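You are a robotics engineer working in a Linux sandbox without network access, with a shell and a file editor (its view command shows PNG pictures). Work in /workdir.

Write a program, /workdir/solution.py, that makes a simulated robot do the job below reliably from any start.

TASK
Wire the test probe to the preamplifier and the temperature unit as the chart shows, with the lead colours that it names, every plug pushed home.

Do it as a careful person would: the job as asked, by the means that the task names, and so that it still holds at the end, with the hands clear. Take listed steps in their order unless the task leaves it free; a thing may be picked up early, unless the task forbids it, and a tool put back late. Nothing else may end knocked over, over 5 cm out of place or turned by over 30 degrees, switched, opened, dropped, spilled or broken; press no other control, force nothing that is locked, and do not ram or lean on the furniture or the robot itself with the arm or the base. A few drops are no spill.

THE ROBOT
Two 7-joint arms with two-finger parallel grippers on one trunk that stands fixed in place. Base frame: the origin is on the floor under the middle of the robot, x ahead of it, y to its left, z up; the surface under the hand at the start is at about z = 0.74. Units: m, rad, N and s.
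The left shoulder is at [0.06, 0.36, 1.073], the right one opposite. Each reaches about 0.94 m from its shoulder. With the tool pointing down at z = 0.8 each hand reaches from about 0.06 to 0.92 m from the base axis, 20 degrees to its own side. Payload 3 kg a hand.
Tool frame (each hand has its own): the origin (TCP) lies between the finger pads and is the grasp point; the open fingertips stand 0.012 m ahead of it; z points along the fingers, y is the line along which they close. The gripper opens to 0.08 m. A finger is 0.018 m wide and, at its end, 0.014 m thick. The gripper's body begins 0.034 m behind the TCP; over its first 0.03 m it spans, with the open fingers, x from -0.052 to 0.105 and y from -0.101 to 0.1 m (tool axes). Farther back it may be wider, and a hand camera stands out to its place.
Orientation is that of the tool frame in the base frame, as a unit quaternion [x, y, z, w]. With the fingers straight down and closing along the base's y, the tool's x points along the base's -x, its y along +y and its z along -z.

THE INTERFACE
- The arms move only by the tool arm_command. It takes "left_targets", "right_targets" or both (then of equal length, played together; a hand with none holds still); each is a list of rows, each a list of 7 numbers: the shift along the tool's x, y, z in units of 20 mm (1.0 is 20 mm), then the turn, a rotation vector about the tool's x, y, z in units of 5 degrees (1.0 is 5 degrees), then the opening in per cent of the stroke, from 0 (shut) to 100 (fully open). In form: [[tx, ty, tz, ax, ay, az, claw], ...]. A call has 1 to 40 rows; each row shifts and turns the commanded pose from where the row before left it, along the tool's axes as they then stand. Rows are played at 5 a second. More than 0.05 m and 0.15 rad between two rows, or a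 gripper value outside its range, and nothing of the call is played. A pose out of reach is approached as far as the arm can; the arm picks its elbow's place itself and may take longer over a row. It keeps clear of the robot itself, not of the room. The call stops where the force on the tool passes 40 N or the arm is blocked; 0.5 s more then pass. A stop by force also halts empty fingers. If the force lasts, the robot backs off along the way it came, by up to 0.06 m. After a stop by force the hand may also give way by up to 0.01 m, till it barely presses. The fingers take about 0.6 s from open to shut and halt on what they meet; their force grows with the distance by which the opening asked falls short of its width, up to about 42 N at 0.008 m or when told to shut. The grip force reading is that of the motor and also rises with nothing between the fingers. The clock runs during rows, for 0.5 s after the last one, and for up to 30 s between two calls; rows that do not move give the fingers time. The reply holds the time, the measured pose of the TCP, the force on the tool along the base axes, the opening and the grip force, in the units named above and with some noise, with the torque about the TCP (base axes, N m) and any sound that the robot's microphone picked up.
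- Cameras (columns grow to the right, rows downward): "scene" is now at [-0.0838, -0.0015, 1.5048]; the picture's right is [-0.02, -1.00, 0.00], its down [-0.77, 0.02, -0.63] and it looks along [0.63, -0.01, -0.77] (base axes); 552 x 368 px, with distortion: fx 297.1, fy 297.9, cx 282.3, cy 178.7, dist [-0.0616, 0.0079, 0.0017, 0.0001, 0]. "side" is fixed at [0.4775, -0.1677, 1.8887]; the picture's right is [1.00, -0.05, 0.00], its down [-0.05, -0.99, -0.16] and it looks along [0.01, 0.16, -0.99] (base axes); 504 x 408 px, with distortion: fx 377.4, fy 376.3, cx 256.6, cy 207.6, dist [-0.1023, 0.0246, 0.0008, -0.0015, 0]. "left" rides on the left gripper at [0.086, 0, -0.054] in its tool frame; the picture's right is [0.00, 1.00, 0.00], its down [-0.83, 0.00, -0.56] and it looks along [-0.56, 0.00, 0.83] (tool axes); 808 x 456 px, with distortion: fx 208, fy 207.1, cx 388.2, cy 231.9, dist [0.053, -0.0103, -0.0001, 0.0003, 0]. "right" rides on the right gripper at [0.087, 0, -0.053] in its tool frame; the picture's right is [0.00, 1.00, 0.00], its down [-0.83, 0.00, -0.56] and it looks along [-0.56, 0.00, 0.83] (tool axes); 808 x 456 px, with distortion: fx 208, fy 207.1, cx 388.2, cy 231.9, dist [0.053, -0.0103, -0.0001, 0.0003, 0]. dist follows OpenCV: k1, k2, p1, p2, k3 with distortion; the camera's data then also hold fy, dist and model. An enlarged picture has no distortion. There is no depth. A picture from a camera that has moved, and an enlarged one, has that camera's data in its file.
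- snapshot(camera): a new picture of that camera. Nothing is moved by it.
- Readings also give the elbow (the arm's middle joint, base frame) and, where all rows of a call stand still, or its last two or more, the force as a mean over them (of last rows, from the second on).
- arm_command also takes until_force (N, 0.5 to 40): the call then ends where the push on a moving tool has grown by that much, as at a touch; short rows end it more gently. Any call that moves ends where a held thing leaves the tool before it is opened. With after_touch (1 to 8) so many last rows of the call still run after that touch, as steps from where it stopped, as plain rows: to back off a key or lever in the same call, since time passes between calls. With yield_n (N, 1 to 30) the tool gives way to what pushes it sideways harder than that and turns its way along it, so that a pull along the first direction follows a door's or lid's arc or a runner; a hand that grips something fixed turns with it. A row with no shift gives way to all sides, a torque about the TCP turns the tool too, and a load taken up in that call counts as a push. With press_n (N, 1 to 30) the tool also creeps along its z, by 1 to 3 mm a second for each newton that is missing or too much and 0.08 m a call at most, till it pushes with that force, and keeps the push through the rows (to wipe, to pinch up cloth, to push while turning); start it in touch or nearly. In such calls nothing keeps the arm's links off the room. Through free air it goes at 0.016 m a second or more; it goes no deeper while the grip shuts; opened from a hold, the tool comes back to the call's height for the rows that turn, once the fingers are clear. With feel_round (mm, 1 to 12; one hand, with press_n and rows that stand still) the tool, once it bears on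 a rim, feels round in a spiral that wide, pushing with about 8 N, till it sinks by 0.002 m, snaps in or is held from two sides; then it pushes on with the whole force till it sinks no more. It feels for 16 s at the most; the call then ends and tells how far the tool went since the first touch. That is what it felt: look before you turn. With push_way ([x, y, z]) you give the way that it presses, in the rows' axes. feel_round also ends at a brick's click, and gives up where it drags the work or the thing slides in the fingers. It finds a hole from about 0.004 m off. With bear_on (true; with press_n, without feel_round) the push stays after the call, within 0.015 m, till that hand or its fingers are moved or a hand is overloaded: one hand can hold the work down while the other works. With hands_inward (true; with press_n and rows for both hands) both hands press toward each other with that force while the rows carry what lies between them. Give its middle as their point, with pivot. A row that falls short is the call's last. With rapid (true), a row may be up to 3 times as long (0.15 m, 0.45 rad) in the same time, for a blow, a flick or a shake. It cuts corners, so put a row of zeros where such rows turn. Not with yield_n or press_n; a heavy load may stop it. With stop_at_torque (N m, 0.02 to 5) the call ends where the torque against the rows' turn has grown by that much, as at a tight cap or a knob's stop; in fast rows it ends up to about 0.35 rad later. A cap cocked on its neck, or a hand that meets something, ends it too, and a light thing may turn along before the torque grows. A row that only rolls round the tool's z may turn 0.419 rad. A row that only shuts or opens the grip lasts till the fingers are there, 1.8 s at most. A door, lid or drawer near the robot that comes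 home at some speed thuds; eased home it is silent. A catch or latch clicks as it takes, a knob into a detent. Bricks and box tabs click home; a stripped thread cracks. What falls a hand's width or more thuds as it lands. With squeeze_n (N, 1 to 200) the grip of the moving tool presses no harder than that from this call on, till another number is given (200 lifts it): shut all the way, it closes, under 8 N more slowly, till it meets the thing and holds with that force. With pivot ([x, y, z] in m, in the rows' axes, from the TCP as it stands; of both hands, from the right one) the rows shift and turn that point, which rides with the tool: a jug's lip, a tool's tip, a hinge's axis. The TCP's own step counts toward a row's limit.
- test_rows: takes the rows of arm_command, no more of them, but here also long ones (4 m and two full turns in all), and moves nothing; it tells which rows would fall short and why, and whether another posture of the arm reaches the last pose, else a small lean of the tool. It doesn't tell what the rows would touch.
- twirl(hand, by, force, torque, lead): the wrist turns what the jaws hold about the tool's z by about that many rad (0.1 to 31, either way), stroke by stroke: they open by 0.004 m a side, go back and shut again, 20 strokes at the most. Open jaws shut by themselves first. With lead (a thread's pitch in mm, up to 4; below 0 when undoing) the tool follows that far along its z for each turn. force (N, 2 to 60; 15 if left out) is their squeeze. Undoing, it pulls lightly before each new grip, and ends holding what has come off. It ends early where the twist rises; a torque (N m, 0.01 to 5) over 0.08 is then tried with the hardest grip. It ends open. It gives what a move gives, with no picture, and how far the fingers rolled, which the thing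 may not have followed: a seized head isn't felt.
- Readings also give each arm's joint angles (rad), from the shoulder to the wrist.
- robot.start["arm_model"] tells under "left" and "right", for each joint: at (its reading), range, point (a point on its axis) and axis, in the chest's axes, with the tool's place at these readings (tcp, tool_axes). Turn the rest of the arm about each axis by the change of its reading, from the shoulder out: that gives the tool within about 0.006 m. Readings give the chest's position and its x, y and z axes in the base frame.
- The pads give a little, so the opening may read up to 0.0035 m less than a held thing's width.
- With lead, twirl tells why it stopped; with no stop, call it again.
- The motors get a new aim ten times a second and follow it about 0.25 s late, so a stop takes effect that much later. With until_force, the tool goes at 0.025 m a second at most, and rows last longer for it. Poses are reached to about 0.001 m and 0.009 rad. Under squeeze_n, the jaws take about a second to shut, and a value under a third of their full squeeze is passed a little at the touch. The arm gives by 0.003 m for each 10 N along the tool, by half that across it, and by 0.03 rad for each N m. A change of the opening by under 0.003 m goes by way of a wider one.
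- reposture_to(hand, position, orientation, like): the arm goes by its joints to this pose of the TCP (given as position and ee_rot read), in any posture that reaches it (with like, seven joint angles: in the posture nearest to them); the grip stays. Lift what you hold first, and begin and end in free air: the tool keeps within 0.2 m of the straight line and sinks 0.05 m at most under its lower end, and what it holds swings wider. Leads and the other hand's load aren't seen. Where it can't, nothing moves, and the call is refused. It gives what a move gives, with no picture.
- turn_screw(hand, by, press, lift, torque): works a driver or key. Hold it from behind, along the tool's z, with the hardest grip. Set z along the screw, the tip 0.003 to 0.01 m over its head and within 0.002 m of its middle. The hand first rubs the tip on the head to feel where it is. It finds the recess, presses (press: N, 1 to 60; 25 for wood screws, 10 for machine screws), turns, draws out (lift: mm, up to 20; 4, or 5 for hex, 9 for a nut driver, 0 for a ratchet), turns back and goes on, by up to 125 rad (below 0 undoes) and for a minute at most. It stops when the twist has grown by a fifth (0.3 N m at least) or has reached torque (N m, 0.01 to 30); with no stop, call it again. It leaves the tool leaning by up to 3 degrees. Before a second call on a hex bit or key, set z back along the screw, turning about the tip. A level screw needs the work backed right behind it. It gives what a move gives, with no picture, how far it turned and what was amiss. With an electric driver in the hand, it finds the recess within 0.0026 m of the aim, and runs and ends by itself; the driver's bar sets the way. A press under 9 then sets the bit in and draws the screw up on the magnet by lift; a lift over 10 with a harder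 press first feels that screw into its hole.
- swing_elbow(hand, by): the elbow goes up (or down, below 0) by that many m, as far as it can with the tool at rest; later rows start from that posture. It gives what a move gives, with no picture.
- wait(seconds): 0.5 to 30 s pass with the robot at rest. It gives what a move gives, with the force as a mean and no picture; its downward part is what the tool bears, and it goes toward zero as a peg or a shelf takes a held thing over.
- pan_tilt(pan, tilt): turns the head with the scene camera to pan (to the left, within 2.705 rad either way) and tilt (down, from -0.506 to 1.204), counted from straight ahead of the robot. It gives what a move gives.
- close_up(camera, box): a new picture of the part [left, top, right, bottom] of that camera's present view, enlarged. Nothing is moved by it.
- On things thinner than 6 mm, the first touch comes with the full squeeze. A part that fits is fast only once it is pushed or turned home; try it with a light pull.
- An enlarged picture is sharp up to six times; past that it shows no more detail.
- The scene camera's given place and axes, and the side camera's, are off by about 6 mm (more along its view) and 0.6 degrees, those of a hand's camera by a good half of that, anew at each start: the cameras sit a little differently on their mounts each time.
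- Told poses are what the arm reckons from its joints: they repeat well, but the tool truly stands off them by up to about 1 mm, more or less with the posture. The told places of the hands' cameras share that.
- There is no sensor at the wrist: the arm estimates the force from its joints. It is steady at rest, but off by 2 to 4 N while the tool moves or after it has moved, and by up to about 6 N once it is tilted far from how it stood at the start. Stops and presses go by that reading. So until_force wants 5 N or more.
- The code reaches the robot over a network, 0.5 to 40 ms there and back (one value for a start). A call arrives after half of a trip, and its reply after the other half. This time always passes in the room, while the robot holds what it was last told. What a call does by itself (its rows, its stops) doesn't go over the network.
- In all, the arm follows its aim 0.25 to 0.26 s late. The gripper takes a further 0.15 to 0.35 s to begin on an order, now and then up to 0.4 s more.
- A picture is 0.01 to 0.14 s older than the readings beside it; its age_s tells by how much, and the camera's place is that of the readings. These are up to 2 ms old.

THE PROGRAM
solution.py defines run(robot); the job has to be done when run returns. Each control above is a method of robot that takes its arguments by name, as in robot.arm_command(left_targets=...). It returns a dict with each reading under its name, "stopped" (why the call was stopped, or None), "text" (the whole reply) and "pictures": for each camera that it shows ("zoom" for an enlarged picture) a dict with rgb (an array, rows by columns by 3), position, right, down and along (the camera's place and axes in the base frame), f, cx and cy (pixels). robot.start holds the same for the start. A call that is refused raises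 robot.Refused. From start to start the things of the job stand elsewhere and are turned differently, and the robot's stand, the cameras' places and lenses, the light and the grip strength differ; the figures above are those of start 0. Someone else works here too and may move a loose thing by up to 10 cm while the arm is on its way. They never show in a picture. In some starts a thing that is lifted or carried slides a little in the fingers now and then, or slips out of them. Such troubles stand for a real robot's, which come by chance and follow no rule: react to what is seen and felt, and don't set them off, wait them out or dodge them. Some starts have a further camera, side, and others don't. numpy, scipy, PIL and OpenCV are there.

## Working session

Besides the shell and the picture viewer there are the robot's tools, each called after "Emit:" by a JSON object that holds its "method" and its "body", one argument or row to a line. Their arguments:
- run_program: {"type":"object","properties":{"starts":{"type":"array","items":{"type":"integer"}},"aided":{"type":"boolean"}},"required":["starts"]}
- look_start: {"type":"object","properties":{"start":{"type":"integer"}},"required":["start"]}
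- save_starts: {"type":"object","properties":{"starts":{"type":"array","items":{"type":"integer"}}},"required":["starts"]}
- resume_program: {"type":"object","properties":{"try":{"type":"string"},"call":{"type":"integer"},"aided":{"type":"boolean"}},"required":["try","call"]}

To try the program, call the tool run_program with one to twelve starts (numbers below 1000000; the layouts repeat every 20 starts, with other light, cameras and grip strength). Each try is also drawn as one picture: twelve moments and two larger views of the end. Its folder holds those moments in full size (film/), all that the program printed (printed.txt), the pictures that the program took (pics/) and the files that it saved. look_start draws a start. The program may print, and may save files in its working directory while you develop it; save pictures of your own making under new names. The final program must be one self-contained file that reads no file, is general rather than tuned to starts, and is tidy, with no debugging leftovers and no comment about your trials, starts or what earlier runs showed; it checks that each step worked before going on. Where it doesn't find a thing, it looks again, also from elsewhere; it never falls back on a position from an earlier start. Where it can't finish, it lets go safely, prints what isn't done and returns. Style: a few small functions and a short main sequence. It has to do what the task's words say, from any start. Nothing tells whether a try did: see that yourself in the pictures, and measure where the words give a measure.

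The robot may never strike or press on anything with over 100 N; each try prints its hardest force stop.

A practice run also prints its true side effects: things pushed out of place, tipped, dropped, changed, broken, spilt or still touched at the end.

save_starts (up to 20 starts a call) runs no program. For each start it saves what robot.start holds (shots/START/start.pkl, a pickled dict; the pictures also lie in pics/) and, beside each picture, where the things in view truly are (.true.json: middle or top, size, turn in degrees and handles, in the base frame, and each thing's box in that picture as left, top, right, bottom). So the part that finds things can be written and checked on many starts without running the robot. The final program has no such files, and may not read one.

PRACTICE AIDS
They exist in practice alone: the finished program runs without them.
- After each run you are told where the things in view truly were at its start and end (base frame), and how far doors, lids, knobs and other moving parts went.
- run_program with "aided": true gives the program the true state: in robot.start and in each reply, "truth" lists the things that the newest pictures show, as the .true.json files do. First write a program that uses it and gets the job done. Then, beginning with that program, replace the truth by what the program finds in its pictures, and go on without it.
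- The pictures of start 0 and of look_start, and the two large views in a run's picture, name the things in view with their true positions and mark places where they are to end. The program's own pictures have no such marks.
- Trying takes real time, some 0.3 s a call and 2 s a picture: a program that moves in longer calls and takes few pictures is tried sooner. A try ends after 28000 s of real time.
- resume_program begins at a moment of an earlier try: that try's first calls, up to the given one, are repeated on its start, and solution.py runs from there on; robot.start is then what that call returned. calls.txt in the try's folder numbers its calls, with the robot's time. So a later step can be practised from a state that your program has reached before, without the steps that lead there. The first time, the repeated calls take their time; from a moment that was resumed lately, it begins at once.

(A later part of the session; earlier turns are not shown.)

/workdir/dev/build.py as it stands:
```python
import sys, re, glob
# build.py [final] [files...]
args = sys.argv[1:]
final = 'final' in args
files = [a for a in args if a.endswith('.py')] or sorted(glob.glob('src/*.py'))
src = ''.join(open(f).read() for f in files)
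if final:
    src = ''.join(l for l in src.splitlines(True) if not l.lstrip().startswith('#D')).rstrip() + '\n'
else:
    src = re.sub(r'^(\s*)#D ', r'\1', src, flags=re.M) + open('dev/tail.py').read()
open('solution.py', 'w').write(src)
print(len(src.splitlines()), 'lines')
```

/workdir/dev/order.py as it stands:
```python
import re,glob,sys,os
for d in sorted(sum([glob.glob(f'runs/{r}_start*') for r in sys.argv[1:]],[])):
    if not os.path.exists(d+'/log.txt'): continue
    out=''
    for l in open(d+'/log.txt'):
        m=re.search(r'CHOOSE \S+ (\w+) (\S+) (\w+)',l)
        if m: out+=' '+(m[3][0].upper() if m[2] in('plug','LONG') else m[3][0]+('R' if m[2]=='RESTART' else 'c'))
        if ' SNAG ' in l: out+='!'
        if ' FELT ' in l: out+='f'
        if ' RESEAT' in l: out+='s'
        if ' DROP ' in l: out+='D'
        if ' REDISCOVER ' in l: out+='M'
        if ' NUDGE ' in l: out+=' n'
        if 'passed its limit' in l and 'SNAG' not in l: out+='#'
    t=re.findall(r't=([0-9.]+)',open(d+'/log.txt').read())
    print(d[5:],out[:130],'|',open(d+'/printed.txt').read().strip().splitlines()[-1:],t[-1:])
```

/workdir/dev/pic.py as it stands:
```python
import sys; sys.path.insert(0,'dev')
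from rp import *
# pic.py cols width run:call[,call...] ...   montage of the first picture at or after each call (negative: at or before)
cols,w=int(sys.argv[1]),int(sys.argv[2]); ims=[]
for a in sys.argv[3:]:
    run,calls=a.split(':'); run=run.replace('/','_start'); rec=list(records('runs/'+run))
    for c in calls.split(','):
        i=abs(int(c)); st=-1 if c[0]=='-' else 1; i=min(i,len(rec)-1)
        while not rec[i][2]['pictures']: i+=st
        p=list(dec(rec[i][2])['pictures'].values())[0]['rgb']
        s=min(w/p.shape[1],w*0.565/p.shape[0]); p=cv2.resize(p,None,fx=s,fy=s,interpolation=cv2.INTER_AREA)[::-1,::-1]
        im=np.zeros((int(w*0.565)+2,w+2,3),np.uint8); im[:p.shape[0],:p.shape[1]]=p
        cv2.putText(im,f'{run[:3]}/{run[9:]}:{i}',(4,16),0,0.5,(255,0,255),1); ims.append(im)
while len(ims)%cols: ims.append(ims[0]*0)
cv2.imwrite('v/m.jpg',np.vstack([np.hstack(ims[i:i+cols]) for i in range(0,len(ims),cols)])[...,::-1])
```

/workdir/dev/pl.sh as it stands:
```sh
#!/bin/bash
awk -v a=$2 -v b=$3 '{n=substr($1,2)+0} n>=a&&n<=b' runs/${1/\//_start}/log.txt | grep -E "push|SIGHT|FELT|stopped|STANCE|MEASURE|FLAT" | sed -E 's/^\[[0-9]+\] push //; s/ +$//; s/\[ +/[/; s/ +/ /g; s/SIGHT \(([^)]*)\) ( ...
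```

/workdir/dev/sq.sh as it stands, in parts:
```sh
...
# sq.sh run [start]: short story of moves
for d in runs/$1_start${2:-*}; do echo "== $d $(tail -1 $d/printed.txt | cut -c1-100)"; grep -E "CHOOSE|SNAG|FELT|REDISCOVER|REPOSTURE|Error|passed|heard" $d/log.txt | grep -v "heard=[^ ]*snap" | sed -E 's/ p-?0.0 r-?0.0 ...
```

Emit:
{"method": "run_program", "body": {
  "starts": [4,5,12,13,14,19],
  "aided": true
}}

```text
start 4: the program ran to its end; ended at 2301 s after 1316 calls; force stops 0; side effects: none; picture: runs/029_start4/film.png
truly, at the start (base frame, m): blue lead middle [0.38, 0.239, 0.743]; blue plug middle [0.504, 0.314, 0.748], turned -86.0 degrees; blue plug middle [0.514, 0.183, 0.748], turned -86.0 degrees; red lead middle [0.408, -0.072, 0.743]; red plug middle [0.535, -0.001, 0.748], turned -88.0 degrees; red plug middle [0.54, -0.133, 0.748], turned -88.0 degrees; yellow lead middle [0.391, -0.161, 0.744]; yellow plug middle [0.513, -0.081, 0.748], turned -83.0 degrees; yellow plug middle [0.527, -0.212, 0.748], turned -84.0 degrees; green lead middle [0.343, -0.339, 0.743]; green plug middle [0.483, -0.302, 0.748], turned -102.0 degrees; green plug middle [0.456, -0.431, 0.748], turned -102.0 degrees; wiring chart middle [0.844, 0.148, 0.903], turned -89.0 degrees; preamplifier middle [0.646, 0.173, 0.793], turned -95.0 degrees; test probe middle [0.655, -0.085, 0.88], turned -90.0 degrees; temperature unit middle [0.646, -0.33, 0.793], turned -95.0 degrees
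truly, at the end (base frame, m): blue lead middle [0.442, 0.044, 0.757]; blue plug middle [0.554, 0.156, 0.785], turned -94.0 degrees; blue plug middle [0.57, -0.059, 0.784], turned -90.0 degrees; red lead middle [0.455, -0.233, 0.76]; red plug middle [0.559, -0.287, 0.785], turned -96.0 degrees; red plug middle [0.57, -0.16, 0.785], turned -88.0 degrees; yellow lead middle [0.464, 0.048, 0.765]; yellow plug middle [0.57, -0.11, 0.784], turned 90.0 degrees; yellow plug middle [0.559, 0.206, 0.785], turned 85.0 degrees; green lead middle [0.438, 0.036, 0.775]; green plug middle [0.57, -0.01, 0.785], turned 92.0 degrees; green plug middle [0.549, 0.106, 0.784], turned -95.0 degrees; temperature unit middle [0.646, -0.33, 0.793], turned -95.0 degrees
wired 30 moves 12 snags

start 5: the program ran to its end; ended at 1030 s after 602 calls; force stops 0; side effects: none; picture: runs/029_start5/film.png
truly, at the start (base frame, m): blue lead middle [0.413, 0.264, 0.743]; blue plug middle [0.505, 0.377, 0.748], turned -66.0 degrees; blue plug middle [0.558, 0.256, 0.748], turned -66.0 degrees; red lead middle [0.378, 0.07, 0.743]; red plug middle [0.469, 0.163, 0.748], turned -80.0 degrees; red plug middle [0.538, 0.036, 0.748], turned -81.0 degrees; yellow lead middle [0.389, 0.066, 0.744]; yellow plug middle [0.533, 0.082, 0.748], turned -110.0 degrees; yellow plug middle [0.489, -0.042, 0.748], turned -111.0 degrees; green lead middle [0.391, -0.22, 0.743]; green plug middle [0.523, -0.158, 0.748], turned -92.0 degrees; green plug middle [0.519, -0.29, 0.748], turned -92.0 degrees; temperature unit middle [0.716, -0.231, 0.793], turned -104.0 degrees; test probe middle [0.68, 0.017, 0.88], turned -88.0 degrees; preamplifier middle [0.691, 0.264, 0.793],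 turned -93.0 degrees
truly, at the end (base frame, m): blue lead middle [0.474, 0.139, 0.76]; blue plug middle [0.599, 0.243, 0.784], turned -92.0 degrees; blue plug middle [0.593, 0.039, 0.785], turned -88.0 degrees; red lead middle [0.492, -0.118, 0.759]; red plug middle [0.597, -0.061, 0.785], turned -88.0 degrees; red plug middle [0.637, -0.175, 0.785], turned -104.0 degrees; yellow lead middle [0.494, 0.143, 0.758]; yellow plug middle [0.602, 0.293, 0.785], turned -92.0 degrees; yellow plug middle [0.595, -0.011, 0.785], turned -89.0 degrees; green lead middle [0.469, 0.148, 0.756]; green plug middle [0.597, 0.194, 0.785], turned -93.0 degrees; green plug middle [0.591, 0.089, 0.784], turned -87.0 degrees; preamplifier middle [0.691, 0.264, 0.793], turned -93.0 degrees
wired 11 moves 3 snags

start 12: the program ran to its end; ended at 1210 s after 668 calls; force stops 0; side effects: none; picture: runs/029_start12/film.png
truly, at the start (base frame, m): blue lead middle [0.435, 0.377, 0.742]; blue plug middle [0.576, 0.41, 0.748], turned -103.0 degrees; blue plug middle [0.546, 0.283, 0.748], turned -103.0 degrees; red lead middle [0.484, 0.193, 0.743]; red plug middle [0.623, 0.237, 0.748], turned -99.0 degrees; red plug middle [0.601, 0.107, 0.748], turned -99.0 degrees; yellow lead middle [0.494, -0.062, 0.743]; yellow plug middle [0.605, 0.029, 0.748], turned -83.0 degrees; yellow plug middle [0.636, -0.1, 0.748], turned -77.0 degrees; green lead middle [0.445, -0.072, 0.743]; green plug middle [0.581, -0.029, 0.748], turned -97.0 degrees; green plug middle [0.567, -0.146, 0.748], turned -95.0 degrees; temperature unit middle [0.789, -0.161, 0.793], turned -87.0 degrees; preamplifier middle [0.792, 0.307, 0.793], turned -85.0 degrees; test probe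 middle [0.789, 0.052, 0.88], turned -87.0 degrees
truly, at the end (base frame, m): blue lead middle [0.582, 0.165, 0.765]; blue plug middle [0.703, 0.073, 0.785], turned 92.0 degrees; blue plug middle [0.705, 0.274, 0.785], turned 95.0 degrees; red lead middle [0.587, -0.091, 0.764]; red plug middle [0.707, -0.027, 0.785], turned 93.0 degrees; red plug middle [0.697, -0.131, 0.785], turned 93.0 degrees; yellow lead middle [0.595, 0.17, 0.762]; yellow plug middle [0.7, 0.324, 0.785], turned -84.0 degrees; yellow plug middle [0.705, 0.023, 0.785], turned -88.0 degrees; green lead middle [0.578, 0.168, 0.757]; green plug middle [0.708, 0.224, 0.785], turned -86.0 degrees; green plug middle [0.7, 0.123, 0.785], turned -87.0 degrees
wired 13 moves 4 snags

start 13: the program ran to its end; ended at 1034 s after 637 calls; force stops 0; side effects: none; picture: runs/029_start13/film.png
truly, at the start (base frame, m): blue lead middle [0.433, 0.291, 0.743]; blue plug middle [0.563, 0.357, 0.748], turned -90.0 degrees; blue plug middle [0.562, 0.225, 0.748], turned -90.0 degrees; red lead middle [0.474, 0.007, 0.743]; red plug middle [0.618, 0.026, 0.748], turned -109.0 degrees; red plug middle [0.574, -0.099, 0.748], turned -109.0 degrees; yellow lead middle [0.422, -0.07, 0.744]; yellow plug middle [0.562, -0.028, 0.748], turned -98.0 degrees; yellow plug middle [0.539, -0.157, 0.748], turned -101.0 degrees; green lead middle [0.481, -0.296, 0.743]; green plug middle [0.619, -0.251, 0.748], turned -99.0 degrees; green plug middle [0.599, -0.381, 0.748], turned -99.0 degrees; temperature unit middle [0.792, -0.245, 0.793], turned -87.0 degrees; preamplifier middle [0.76, 0.208, 0.793], turned -90.0 degrees; test probe middle [0.763, -0.032, 0.88], turned -87.0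 degrees
truly, at the end (base frame, m): blue lead middle [0.551, 0.089, 0.76]; blue plug middle [0.677, -0.011, 0.785], turned 92.0 degrees; blue plug middle [0.669, 0.183, 0.785], turned 90.0 degrees; red lead middle [0.565, -0.173, 0.757]; red plug middle [0.681, -0.111, 0.785], turned -87.0 degrees; red plug middle [0.7, -0.215, 0.783], turned -87.0 degrees; yellow lead middle [0.568, 0.084, 0.758]; yellow plug middle [0.67, 0.233, 0.785], turned -90.0 degrees; yellow plug middle [0.68, -0.061, 0.785], turned -87.0 degrees; green lead middle [0.545, 0.084, 0.76]; green plug middle [0.67, 0.133, 0.785], turned -90.0 degrees; green plug middle [0.675, 0.039, 0.785], turned -87.0 degrees
wired 11 moves 3 snags

start 14: the program ran to its end; ended at 1133 s after 653 calls; force stops 0; side effects: none; picture: runs/029_start14/film.png
truly, at the start (base frame, m): blue lead middle [0.372, 0.184, 0.743]; blue plug middle [0.5, 0.254, 0.748], turned -88.0 degrees; blue plug middle [0.504, 0.122, 0.748], turned -88.0 degrees; red lead middle [0.395, 0.028, 0.743]; red plug middle [0.54, 0.022, 0.748], turned -119.0 degrees; red plug middle [0.475, -0.093, 0.748], turned -119.0 degrees; yellow lead middle [0.421, -0.184, 0.743]; yellow plug middle [0.554, -0.125, 0.748], turned -93.0 degrees; yellow plug middle [0.547, -0.257, 0.748], turned -93.0 degrees; green lead middle [0.454, -0.39, 0.743]; green plug middle [0.597, -0.362, 0.748], turned -106.0 degrees; green plug middle [0.561, -0.489, 0.748], turned -106.0 degrees
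truly, at the end (base frame, m): blue lead middle [0.479, -0.006, 0.758]; blue plug middle [0.607, 0.09, 0.785], turned -86.0 degrees; blue plug middle [0.592, -0.115, 0.785], turned -90.0 degrees; red lead middle [0.488, -0.262, 0.778]; red plug middle [0.632, -0.312, 0.785], turned -91.0 degrees; red plug middle [0.592, -0.215, 0.785], turned 89.0 degrees; yellow lead middle [0.491, -0.019, 0.763]; yellow plug middle [0.604, 0.14, 0.785], turned -86.0 degrees; yellow plug middle [0.592, -0.165, 0.785], turned -90.0 degrees; green lead middle [0.486, -0.032, 0.776]; green plug middle [0.61, 0.04, 0.785], turned -87.0 degrees; green plug middle [0.591, -0.065, 0.785], turned 90.0 degrees; temperature unit middle [0.722, -0.349, 0.793], turned -91.0 degrees
wired 13 moves 3 snags

start 19: the program ran to its end; ended at 1205 s after 672 calls; force stops 1, the hardest at 40 N; side effects: none; picture: runs/029_start19/film.png
truly, at the start (base frame, m): blue lead middle [0.398, 0.218, 0.743]; blue plug middle [0.542, 0.205, 0.748], turned -122.0 degrees; blue plug middle [0.473, 0.093, 0.748], turned -122.0 degrees; red lead middle [0.464, -0.009, 0.744]; red plug middle [0.575, 0.074, 0.748], turned -83.0 degrees; red plug middle [0.609, -0.052, 0.748], turned -81.0 degrees; yellow lead middle [0.494, -0.143, 0.745]; yellow plug middle [0.633, -0.147, 0.748], turned -121.0 degrees; yellow plug middle [0.578, -0.269, 0.748], turned -119.0 degrees; green lead middle [0.478, -0.44, 0.743]; green plug middle [0.575, -0.332, 0.748], turned -69.0 degrees; green plug middle [0.623, -0.455, 0.748], turned -69.0 degrees; preamplifier middle [0.741, 0.111, 0.793], turned -83.0 degrees; temperature unit middle [0.798, -0.382, 0.793], turned -113.0 degrees;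 test probe middle [0.758, -0.148, 0.88], turned -94.0 degrees
truly, at the end (base frame, m): blue lead middle [0.566, -0.027, 0.76]; blue plug middle [0.674, -0.117, 0.785], turned -95.0 degrees; blue plug middle [0.654, 0.074, 0.784], turned -80.0 degrees; red lead middle [0.578, -0.268, 0.775]; red plug middle [0.731, -0.325, 0.785], turned 72.0 degrees; red plug middle [0.668, -0.218, 0.785], turned -93.0 degrees; yellow lead middle [0.557, -0.015, 0.779]; yellow plug middle [0.671, -0.168, 0.786], turned -94.0 degrees; yellow plug middle [0.648, 0.125, 0.785], turned 95.0 degrees; green lead middle [0.543, -0.022, 0.774]; green plug middle [0.678, -0.068, 0.785], turned -94.0 degrees; green plug middle [0.66, 0.025, 0.784], turned 94.0 degrees
wired 13 moves 3 snags
```

```bash
cd /workdir; python3 dev/order.py 029; grep -hE "SHIFT|REDISC" runs/029_*/log.txt | sed -E 's/ p-?0.0 r-?0.0//g' | cut -c1-120; grep -E " DROP " runs/029_*/log.txt | cut -c6-100
```

```text
029_start12  RD! G G Y Y BD! RD! R R B! bc BM BM | ['wired 13 moves 4 snags'] ['1210.1']
029_start13  R R BD! Y Y BD! BM BM GD! G G | ['wired 11 moves 3 snags'] ['1034.2']
029_start14  R R GD! B B GD! G gc G yc! yc Y YMM | ['wired 13 moves 3 snags'] ['1132.6']
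029_start19 # n R R B B G G Y! yc YD! Y! yc Y YM | ['wired 13 moves 3 snags'] ['1204.9']
029_start4  RD! YD! B B G G rc R R ycD! yc YMf Y! yR Y! yc! Y! Y! yc! yRM yR yR yR yR yc yc! yc! yR! Y Y | ['wired 30 moves 12 snags'] ['2301.3']
029_start5  RD! R RM Y Y BD! GD! G G BMf B | ['wired 11 moves 3 snags'] ['1029.6']
[563] SHIFT (0.7166 0.2996 0.7856 y4.4) (0.6540 0.2776 0.7856 y-1.1)
[567] REDISCOVER (0.7171 0.2986 0.7846 y4.4)
[657] SHIFT (0.7148 -0.1662 0.7857 y3.2) (0.6939 -0.2010 0.7857 y0.4)
[663] REDISCOVER (0.7154 -0.1666 0.7855 y3.1)
[381] SHIFT (0.6858 0.2088 0.7856 y0.1) (0.7258 0.2187 0.7856 y4.2)
[385] REDISCOVER (0.6856 0.2084 0.7854 y0.1)
[435] SHIFT (0.6935 -0.0354 0.7854 y2.8) (0.7215 -0.0967 0.7854 y-4.4)
[439] REDISCOVER (0.6931 -0.0354 0.7856 y3.2)
[631] SHIFT (0.6072 -0.1385 0.7855 y0.9) (0.6475 -0.1629 0.7855 y-8.7)
[637] REDISCOVER (0.6072 -0.1386 0.7856 y0.8)
[642] SHIFT (0.6483 -0.3465 0.7850 y-0.8) (0.6459 -0.3832 0.7850 y10.0)
[648] REDISCOVER (0.6490 -0.3467 0.7834 y-0.8)
[626] SHIFT (0.6668 0.1017 0.7854 y7.2) (0.6378 0.0325 0.7854 y12.7)
[630] REDISCOVER (0.6668 0.1016 0.7854 y7.1)
[579] SHIFT (0.5844 -0.0850 0.7850 y0.2) (0.5684 -0.0141 0.7850 y10.5)
[583] REDISCOVER (0.5850 -0.0845 0.7851 y0.2)
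[795] SHIFT (0.5846 -0.0848 0.7856 y0.1) (0.5425 -0.0533 0.7856 y-3.3)
[801] REDISCOVER (0.5846 -0.0850 0.7851 y0.2)
[161] SHIFT (0.6080 0.0141 0.7845 y1.9) (0.6500 -0.0437 0.7845 y-0.1)
[165] REDISCOVER (0.6106 0.0140 0.7855 y2.0)
[503] SHIFT (0.6145 0.2675 0.7847 y-2.9) (0.6516 0.2086 0.7847 y-9.4)
[507] REDISCOVER (0.6137 0.2675 0.7847 y-3.0)
029_start12/log.txt:[81] DROP (0.7168 -0.2169 1.2701 y-0.6 p27.8 r0.4) 0.0
029_start12/log.txt:[333] DROP (0.5504 0.2463 1.2696 y-0.5 p22.8 r0.3) 0.0
029_start12/log.txt:[369] DROP (0.5258 -0.0801 1.0051 y-0.2 p22.8 r0.4) 0.0
029_start13/log.txt:[179] DROP (0.5843 0.2838 1.2701 y0.1 p23.1 r-0.0) 0.0
029_start13/log.txt:[334] DROP (0.5359 0.1224 0.9697 y0.1 p23.2 r-0.1) 0.0
029_start13/log.txt:[508] DROP (0.5900 -0.3806 0.8312 y-9.1 p22.8 r0.3) 0.0
029_start14/log.txt:[181] DROP (0.5538 -0.4864 0.9315 y-14.0 p23.0 r0.0) 0.0
029_start14/log.txt:[320] DROP (0.5703 -0.5071 1.0314 y-3.8 p22.8 r-0.0) 0.0
029_start19/log.txt:[477] DROP (0.5671 0.0096 1.2677 y-0.1 p23.1 r-0.2) 0.0
029_start4/log.txt:[74] DROP (0.5293 -0.1343 1.2309 y0.2 p23.0 r0.1) 0.0
029_start4/log.txt:[105] DROP (0.5175 -0.2127 0.8139 y6.4 p23.1 r0.2) 0.0
029_start4/log.txt:[511] DROP (0.4458 -0.0767 0.8212 y4.8 p0.1 r-0.0) 0.0
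029_start5/log.txt:[76] DROP (0.5232 0.0336 0.8938 y7.7 p28.0 r0.1) 0.0
029_start5/log.txt:[324] DROP (0.4955 0.3724 1.1902 y1.4 p23.2 r0.1) 0.0
029_start5/log.txt:[363] DROP (0.5058 0.1009 0.9249 y1.1 p23.1 r0.1) 0.0
```

```bash
cd /workdir && python3 dev/build.py >/dev/null; awk '{n=substr($1,2)+0} n>=540' runs/029_start4/log.txt | grep -E "CHOOSE|SNAG|PLACE|LAID|SURVEY" | sed -E 's/ p-?0.0 r-?0.0//g; s/0\.7480 //g; s/ skew 0(\.0)?//; s/([0-9]\.[0-9]{3})[0-9]/\1/g' | cut -c1-125 | head -75
```

```text
[542] LAID (0.479 -0.023 0.893 y-43 t18) (0.537 0.071 0.748 y-141 t90)
[560] SURVEY y(0.535 0.050 y16.1 ) y(0.445 -0.058 y48.6 ) 33
[561] PLACE yellow (0.400 0.151 y0.0) 1.685
[562] CHOOSE 2.463 right plug yellow (0.445 -0.058 y48.6) skew -15 clutter 0.018 (0.584 -0.110 0.785 y0.2)
[579] LAID (0.412 0.022 0.961 y178 t93) (0.417 0.176 0.748 y-151 t90)
[615] SURVEY y(0.424 0.171 y60.9 ) 34
[617] CHOOSE -4.082 left plug yellow (0.424 0.171 y60.9) skew -30 clutter 0.074 (0.572 0.204 0.785 y-5.2)
[623] SNAG another lead is in the way of the fingers
[635] SURVEY y(0.423 0.171 y60.8 ) 48
[636] PLACE yellow (0.400 0.151 y0.0) 1.499
[637] CHOOSE -2.512 right RESTART yellow (0.569 -0.109 0.785 y0.2) clutter 0.071 (0.584 -0.109 0.785 y0.2)
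[651] LAID (0.409 0.021 0.961 y179 t91) (0.407 0.147 0.748 y-160 t90)
[687] SURVEY y(0.413 0.144 y57.3 ) 53
[689] CHOOSE -4.393 left plug yellow (0.413 0.144 y57.3) skew -15 clutter 0.055 (0.572 0.204 0.785 y-5.2)
[695] SNAG another lead is in the way of the fingers
[707] SURVEY y(0.414 0.144 y57.5 ) 10
[708] PLACE yellow (0.420 0.136 y0.0) 2.322
[709] CHOOSE -1.597 left cable0.055 yellow (0.384 0.098 0.744 y54.5) clutter 0.006 None
[715] SNAG another lead is in the way of the fingers
[729] SURVEY y(0.413 0.144 y57.4 ) 34
[731] CHOOSE -0.681 left plug yellow (0.413 0.144 y57.4) skew -30 clutter 0.064 (0.572 0.204 0.785 y-5.2)
[737] SNAG another lead is in the way of the fingers
[749] SURVEY y(0.413 0.144 y57.0 ) 55
[751] CHOOSE 1.704 left plug yellow (0.413 0.144 y57.0) skew -15 clutter 0.064 (0.572 0.204 0.785 y-5.2)
[757] SNAG another lead is in the way of the fingers
[769] SURVEY y(0.414 0.144 y57.0 ) 12
[770] PLACE yellow (0.500 0.046 y0.0) 2.422
[771] CHOOSE 1.387 left cable0.125 yellow (0.342 0.042 0.742 y45.0) clutter 0.0 None
[781] SNAG something is in the way of the fingers
[793] SURVEY y(0.414 0.144 y56.6 ) 34
[794] PLACE yellow (0.400 0.151 y0.0) 1.532
[795] CHOOSE 3.487 right RESTART yellow (0.569 -0.109 0.785 y0.1) clutter 0.083 (0.584 -0.109 0.785 y0.1)
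[815] LAID (0.407 0.021 0.960 y179 t92) (0.544 0.168 0.748 y-162 t90)
[851] SURVEY  28
[861] SURVEY  46
[862] PLACE yellow (0.400 0.151 y0.0) 1.058
[863] CHOOSE 6.987 right RESTART yellow (0.569 -0.110 0.785 y0.2) clutter 0.104 (0.584 -0.110 0.785 y0.2)
[877] LAID (0.406 0.021 0.960 y175 t98) (0.545 0.190 0.748 y-158 t90)
[913] SURVEY  23
[923] SURVEY  42
[924] PLACE yellow (0.400 0.151 y0.0) 1.004
[925] CHOOSE 10.487 right RESTART yellow (0.570 -0.109 0.784 y0.2) clutter 0.104 (0.585 -0.109 0.784 y0.2)
[939] LAID (0.407 0.022 0.959 y177 t95) (0.545 0.181 0.748 y-160 t90)
[974] SURVEY  28
[984] SURVEY  46
[985] PLACE yellow (0.400 0.151 y0.0) 1.000
[986] CHOOSE 13.987 right RESTART yellow (0.569 -0.109 0.785 y0.2) clutter 0.108 (0.584 -0.109 0.785 y0.2)
[1000] LAID (0.405 0.022 0.957 y178 t93) (0.545 0.187 0.748 y-158 t90)
[1035] SURVEY  25
[1045] SURVEY  45
[1046] PLACE yellow (0.400 0.151 y0.0) 0.993
[1047] CHOOSE 17.487 right RESTART yellow (0.570 -0.109 0.785 y0.1) clutter 0.101 (0.585 -0.109 0.785 y0.1)
[1061] LAID (0.405 0.020 0.958 y179 t92) (0.409 0.161 0.748 y-156 t90)
[1096] SURVEY y(0.416 0.157 y57.4 ) 33
[1097] PLACE yellow (0.500 0.046 y0.0) 2.345
[1098] CHOOSE 5.699 left cable0.115 yellow (0.353 0.061 0.742 y45.4) clutter 0.018 None
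[1108] LAID (0.570 -0.110 0.785 y179 t91) (0.378 0.111 0.771 y-116 t16)
[1126] SURVEY y(0.502 0.074 y9.5 ) 34
[1127] PLACE yellow (0.500 0.046 y0.0) 2.454
[1128] CHOOSE 12.408 left cable0.065 yellow (0.439 0.059 0.742 y18.5) clutter 0.123 None
[1138] SNAG something is in the way of the fingers
[1150] SURVEY y(0.503 0.073 y11.9 ) 53
[1151] PLACE yellow (0.500 0.046 y0.0) 2.315
[1152] CHOOSE 12.881 left cable0.105 yellow (0.401 0.048 0.742 y5.9) clutter 0.098 None
[1158] SNAG another lead is in the way of the fingers
[1170] SURVEY y(0.503 0.073 y11.9 ) 13
[1171] PLACE yellow (0.400 0.151 y0.0) 1.426
[1172] CHOOSE 22.487 right RESTART yellow (0.569 -0.109 0.785 y0.2) clutter 0.104 (0.584 -0.109 0.785 y0.2)
[1184] PLACE yellow (0.420 -0.133 y0.0) 1.550
[1190] SNAG the right arm did not arrive (out of reach)
[1202] SURVEY y(0.418 0.124 y40.8 ) y(0.422 -0.126 y13.3 ) 29
[1204] PLACE yellow (0.400 0.151 y0.0) 1.327
[1205] CHOOSE 10.353 right plug yellow (0.422 -0.126 y13.3) skew -15 clutter 0.0 (0.585 -0.109 0.785 y0.1)
[1222] LAID (0.411 0.020 0.963 y179 t96) (0.412 0.197 0.748 y-159 t90)
[1258] SURVEY y(0.422 0.188 y61.9 ) 34
```

```bash
cd /workdir && python3 dev/pic.py 3 520 029_start4:-608,-623,-695,-781,-844,-906; source dev/sh.fn;  W=150 sh 029_start4 1176 1190 | sed -E 's/ F=\[[^]]*\]//'
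```

```text
[1176] t=2027.1 r (0.5436 -0.1102 0.8670 y0.6 p22.7 r-0.2) w=0.0266 q=[-1.2, -1.3, 1.8, 2.3, 1.6, 0.9, -0.4] 
[1177] t=2030.8 r (0.5528 -0.1109 0.7882 y0.6 p22.7 r-0.2) w=0.0266 q=[-1.3, -1.4, 1.9, 2.2, 1.8, 0.8, -0.4] 
[1178] t=2031.6 r (0.5608 -0.1094 0.7929 y0.1 p23.2 r-0.2) w=0.0266 q=[-1.3, -1.4, 1.9, 2.2, 1.8, 0.8, -0.4] 
[1179] t=2033.1 r (0.5606 -0.1096 0.7930 y0.1 p23.2 r-0.2) w=0.0148 q=[-1.3, -1.4, 1.9, 2.2, 1.8, 0.8, -0.4] 
[1180] t=2035.7 r (0.5408 -0.1097 0.7931 y0.2 p23.2 r-0.3) w=0.0148 q=[-1.2, -1.4, 1.9, 2.3, 1.8, 0.8, -0.4] heard=pop
[1181] t=2039.2 r (0.5404 -0.1092 0.8673 y0.1 p23.2 r-0.2) w=0.0148 q=[-1.2, -1.3, 1.8, 2.3, 1.6, 0.8, -0.4] 
[1182] t=2055.6 r (0.5547 -0.1065 1.2660 y0.1 p22.8 r-0.4) w=0.0148 q=[-1.2, -1.0, 1.0, 1.9, 0.9, 1.4, -0.1] 
[1183] t=2067.0 r (0.4833 0.1541 1.2632 y0.1 p22.8 r-0.4) w=0.0148 q=[-1.2, -1.1, 1.2, 1.3, 1.0, 1.6, 0.4] 
[1184] t=2067.8 r (0.4832 0.1541 1.2633 y0.0 p22.8 r-0.2) w=0.0148 q=[-1.2, -1.1, 1.2, 1.3, 1.0, 1.6, 0.4] 
[1184] PLACE yellow (0.4202 -0.1336 0.7480 y0.0 p-0.0 r0.0) 1.5505
[1185] t=2088.1 r (0.4428 -0.1345 0.8727 y0.3 p23.0 r-0.2) w=0.0148 q=[-0.8, -1.4, 1.7, 2.6, 1.7, 0.9, -0.4] 
[1186] t=2092.9 r (0.4139 -0.1355 0.7717 y0.1 p23.0 r-0.1) w=0.0148 q=[-0.8, -1.4, 2.0, 2.6, 2.0, 0.8, -0.4] 
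[1187] t=2094.2 r (0.4138 -0.1351 0.7592 y0.1 p23.0 r-0.1) w=0.0148 q=[-0.8, -1.4, 2.0, 2.6, 2.1, 0.8, -0.4] 
[1188] t=2095.4 r (0.4138 -0.1352 0.7576 y0.1 p23.0 r-0.1) w=0.0148 q=[-0.8, -1.4, 2.0, 2.6, 2.1, 0.8, -0.4] 
[1189] t=2096.9 r (0.4139 -0.1352 0.7567 y0.1 p23.0 r-0.1) w=0.0356 q=[-0.8, -1.4, 2.0, 2.6, 2.1, 0.8, -0.4] 
[1190] t=2098.8 r (0.4038 -0.1355 0.8730 y0.1 p23.0 r-0.1) w=0.0356 q=[-0.7, -1.3, 1.7, 2.7, 1.7, 0.9, -0.3] 
[1190] SNAG the right arm did not arrive (out of reach)
```

View /workdir/v/m.jpg

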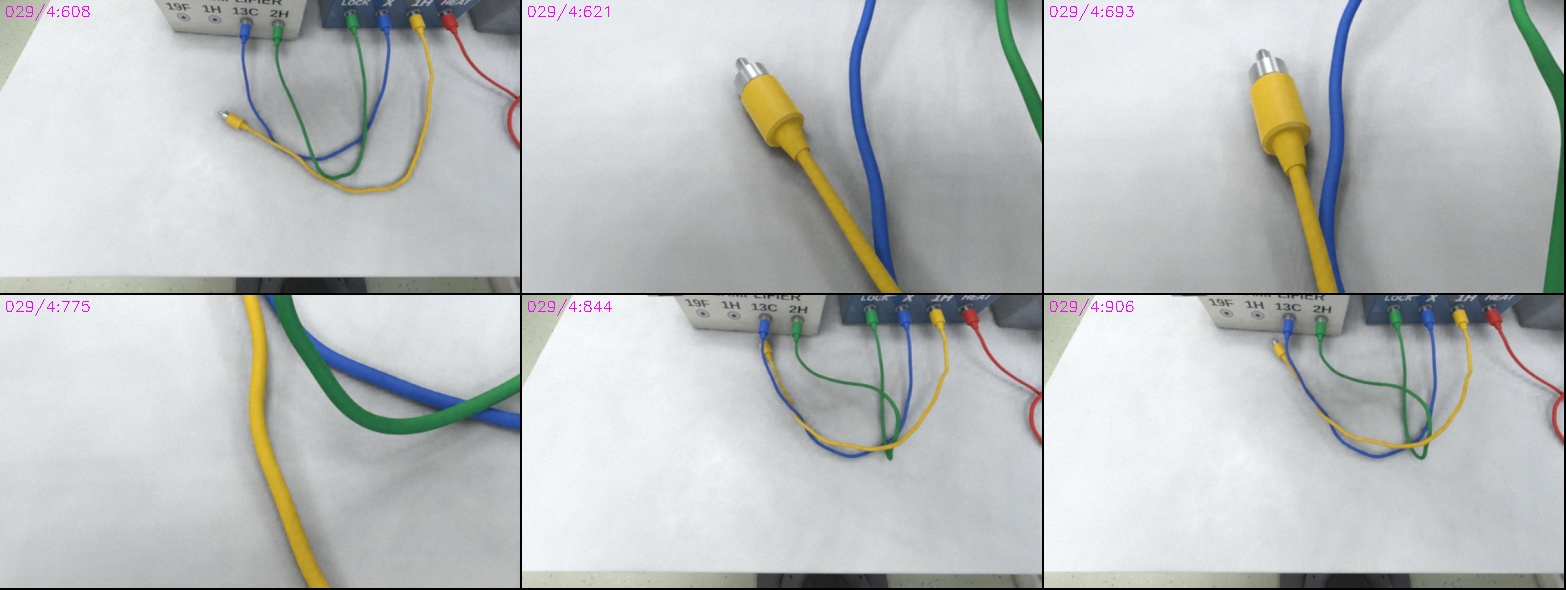

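```bash
cd /workdir && for s in r l; do grep -E "t=[0-9.]+ $s \((0.4[12][0-9]+ -?0.4[23][0-9]+ 1\.(09|10|08|11))|t=[0-9.]+ $s .*stopped in" runs/029_start4/log.txt | sed -E 's/^\[([0-9]+)\].*stopped in.*/\1:STOP/; s/^\[([0-9]+)\].*err=\[ *([^]]*)\].*/(\2)/' | tr -s ' ' | awk '/STOP/{printf "%s ",$0; n=0; next} {if(n%6==0) printf "%s ",$0; n++}'; echo; done; source dev/sh.fn; W=140 sh 029_start4 775 781 | sed -E 's/ q=\[[^]]*\]//'; grep -h -B3 "something is in the way" runs/028*/log.txt runs/029*/log.txt | grep -E "stopped" | sed -E 's/ q=\[[^]]*\]//; s/stopped.*//' | cut -c1-140
```

```text
(-1.1 0.2 -0.2) (-0.5 0.1 -0.9) (-1.2 0.1 0.1) (0.2 -1.2 0. ) (-1.3 -0.1 2.1) 597:STOP (-0.2 0.6 -0.4) (-1.1 0.2 -0.1) (-2. 0.5 -0.6) (-3. 0.8 -1.2) (-5.5 1.4 -1.8) (3.9 -0.2 1.5) 
(0.3 0.2 0.5) (0.1 0.4 0.8) (0.7 -0.4 0. ) (0.2 0.8 -0.1) (-1.4 0.1 0.2) (-0.2 0.2 0.5) 779:STOP (-1.9 -0.5 -0.4) (-1.9 -0.7 0.7) 1112:STOP (-0.1 0.3 -0.1) 1136:STOP (-0.7 0. -1. ) (-1.6 0.4 -0.6) 
[775] CLUTTER 0.0278
[775] CABLE (0.3409 0.0412 0.7422 y-125.0 p-0.0 r0.0)
[776] t=1310.8 l (0.3415 0.0413 0.7717 y55.1 p0.2 r0.3) F=[-1.5 -1.1 3.2] w=0.0115 
[777] t=1311.5 l (0.3404 0.0418 0.7727 y55.0 p-0.3 r0.2) F=[-1.1 -0.9 3.1] w=0.0115 
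[778] t=1313.0 l (0.3414 0.0417 0.7578 y55.0 p-0.3 r0.0) F=[0. 0. 7.1] w=0.0115 
[779] t=1314.5 l (0.3419 0.0414 0.7572 y55.0 p-0.2 r-0.2) F=[ 0.8 -1.3 5.1] w=0.0115 stopped in row 
[780] t=1316.1 l (0.3407 0.0416 0.7564 y55.0 p-0.1 r-0.2) F=[ 0.3 -0.6 2.5] w=0.0256 
[781] t=1318.0 l (0.3410 0.0417 0.8715 y55.0 p-0.2 r-0.2) F=[ 1.3 -1. 1. ] w=0.0256 
[781] SNAG something is in the way of the fingers

[163]    t=253.7 r (0.4460 -0.0730 0.7624 y-22.6 p23.1 r0.2) err=[0. 0. 0.] F=[0.4 1.6 1.8] w=0.0366 
[448]    t=783.0 l (0.3423 0.0259 0.7563 y45.2 p0.2 r-0.2) err=[0. 0. 0.] F=[-0.5 -1.   2.7] w=0.012 
[779]    t=1314.5 l (0.3419 0.0414 0.7572 y55.0 p-0.2 r-0.2) err=[0. 0. 0.] F=[ 0.8 -1.3  5.1] w=0.0115 
[1136]    t=1986.9 l (0.4456 0.0653 0.7568 y15.2 p0.2 r-0.0) err=[0. 0. 0.] F=[-0.4  1.   4.3] w=0.0119 
```

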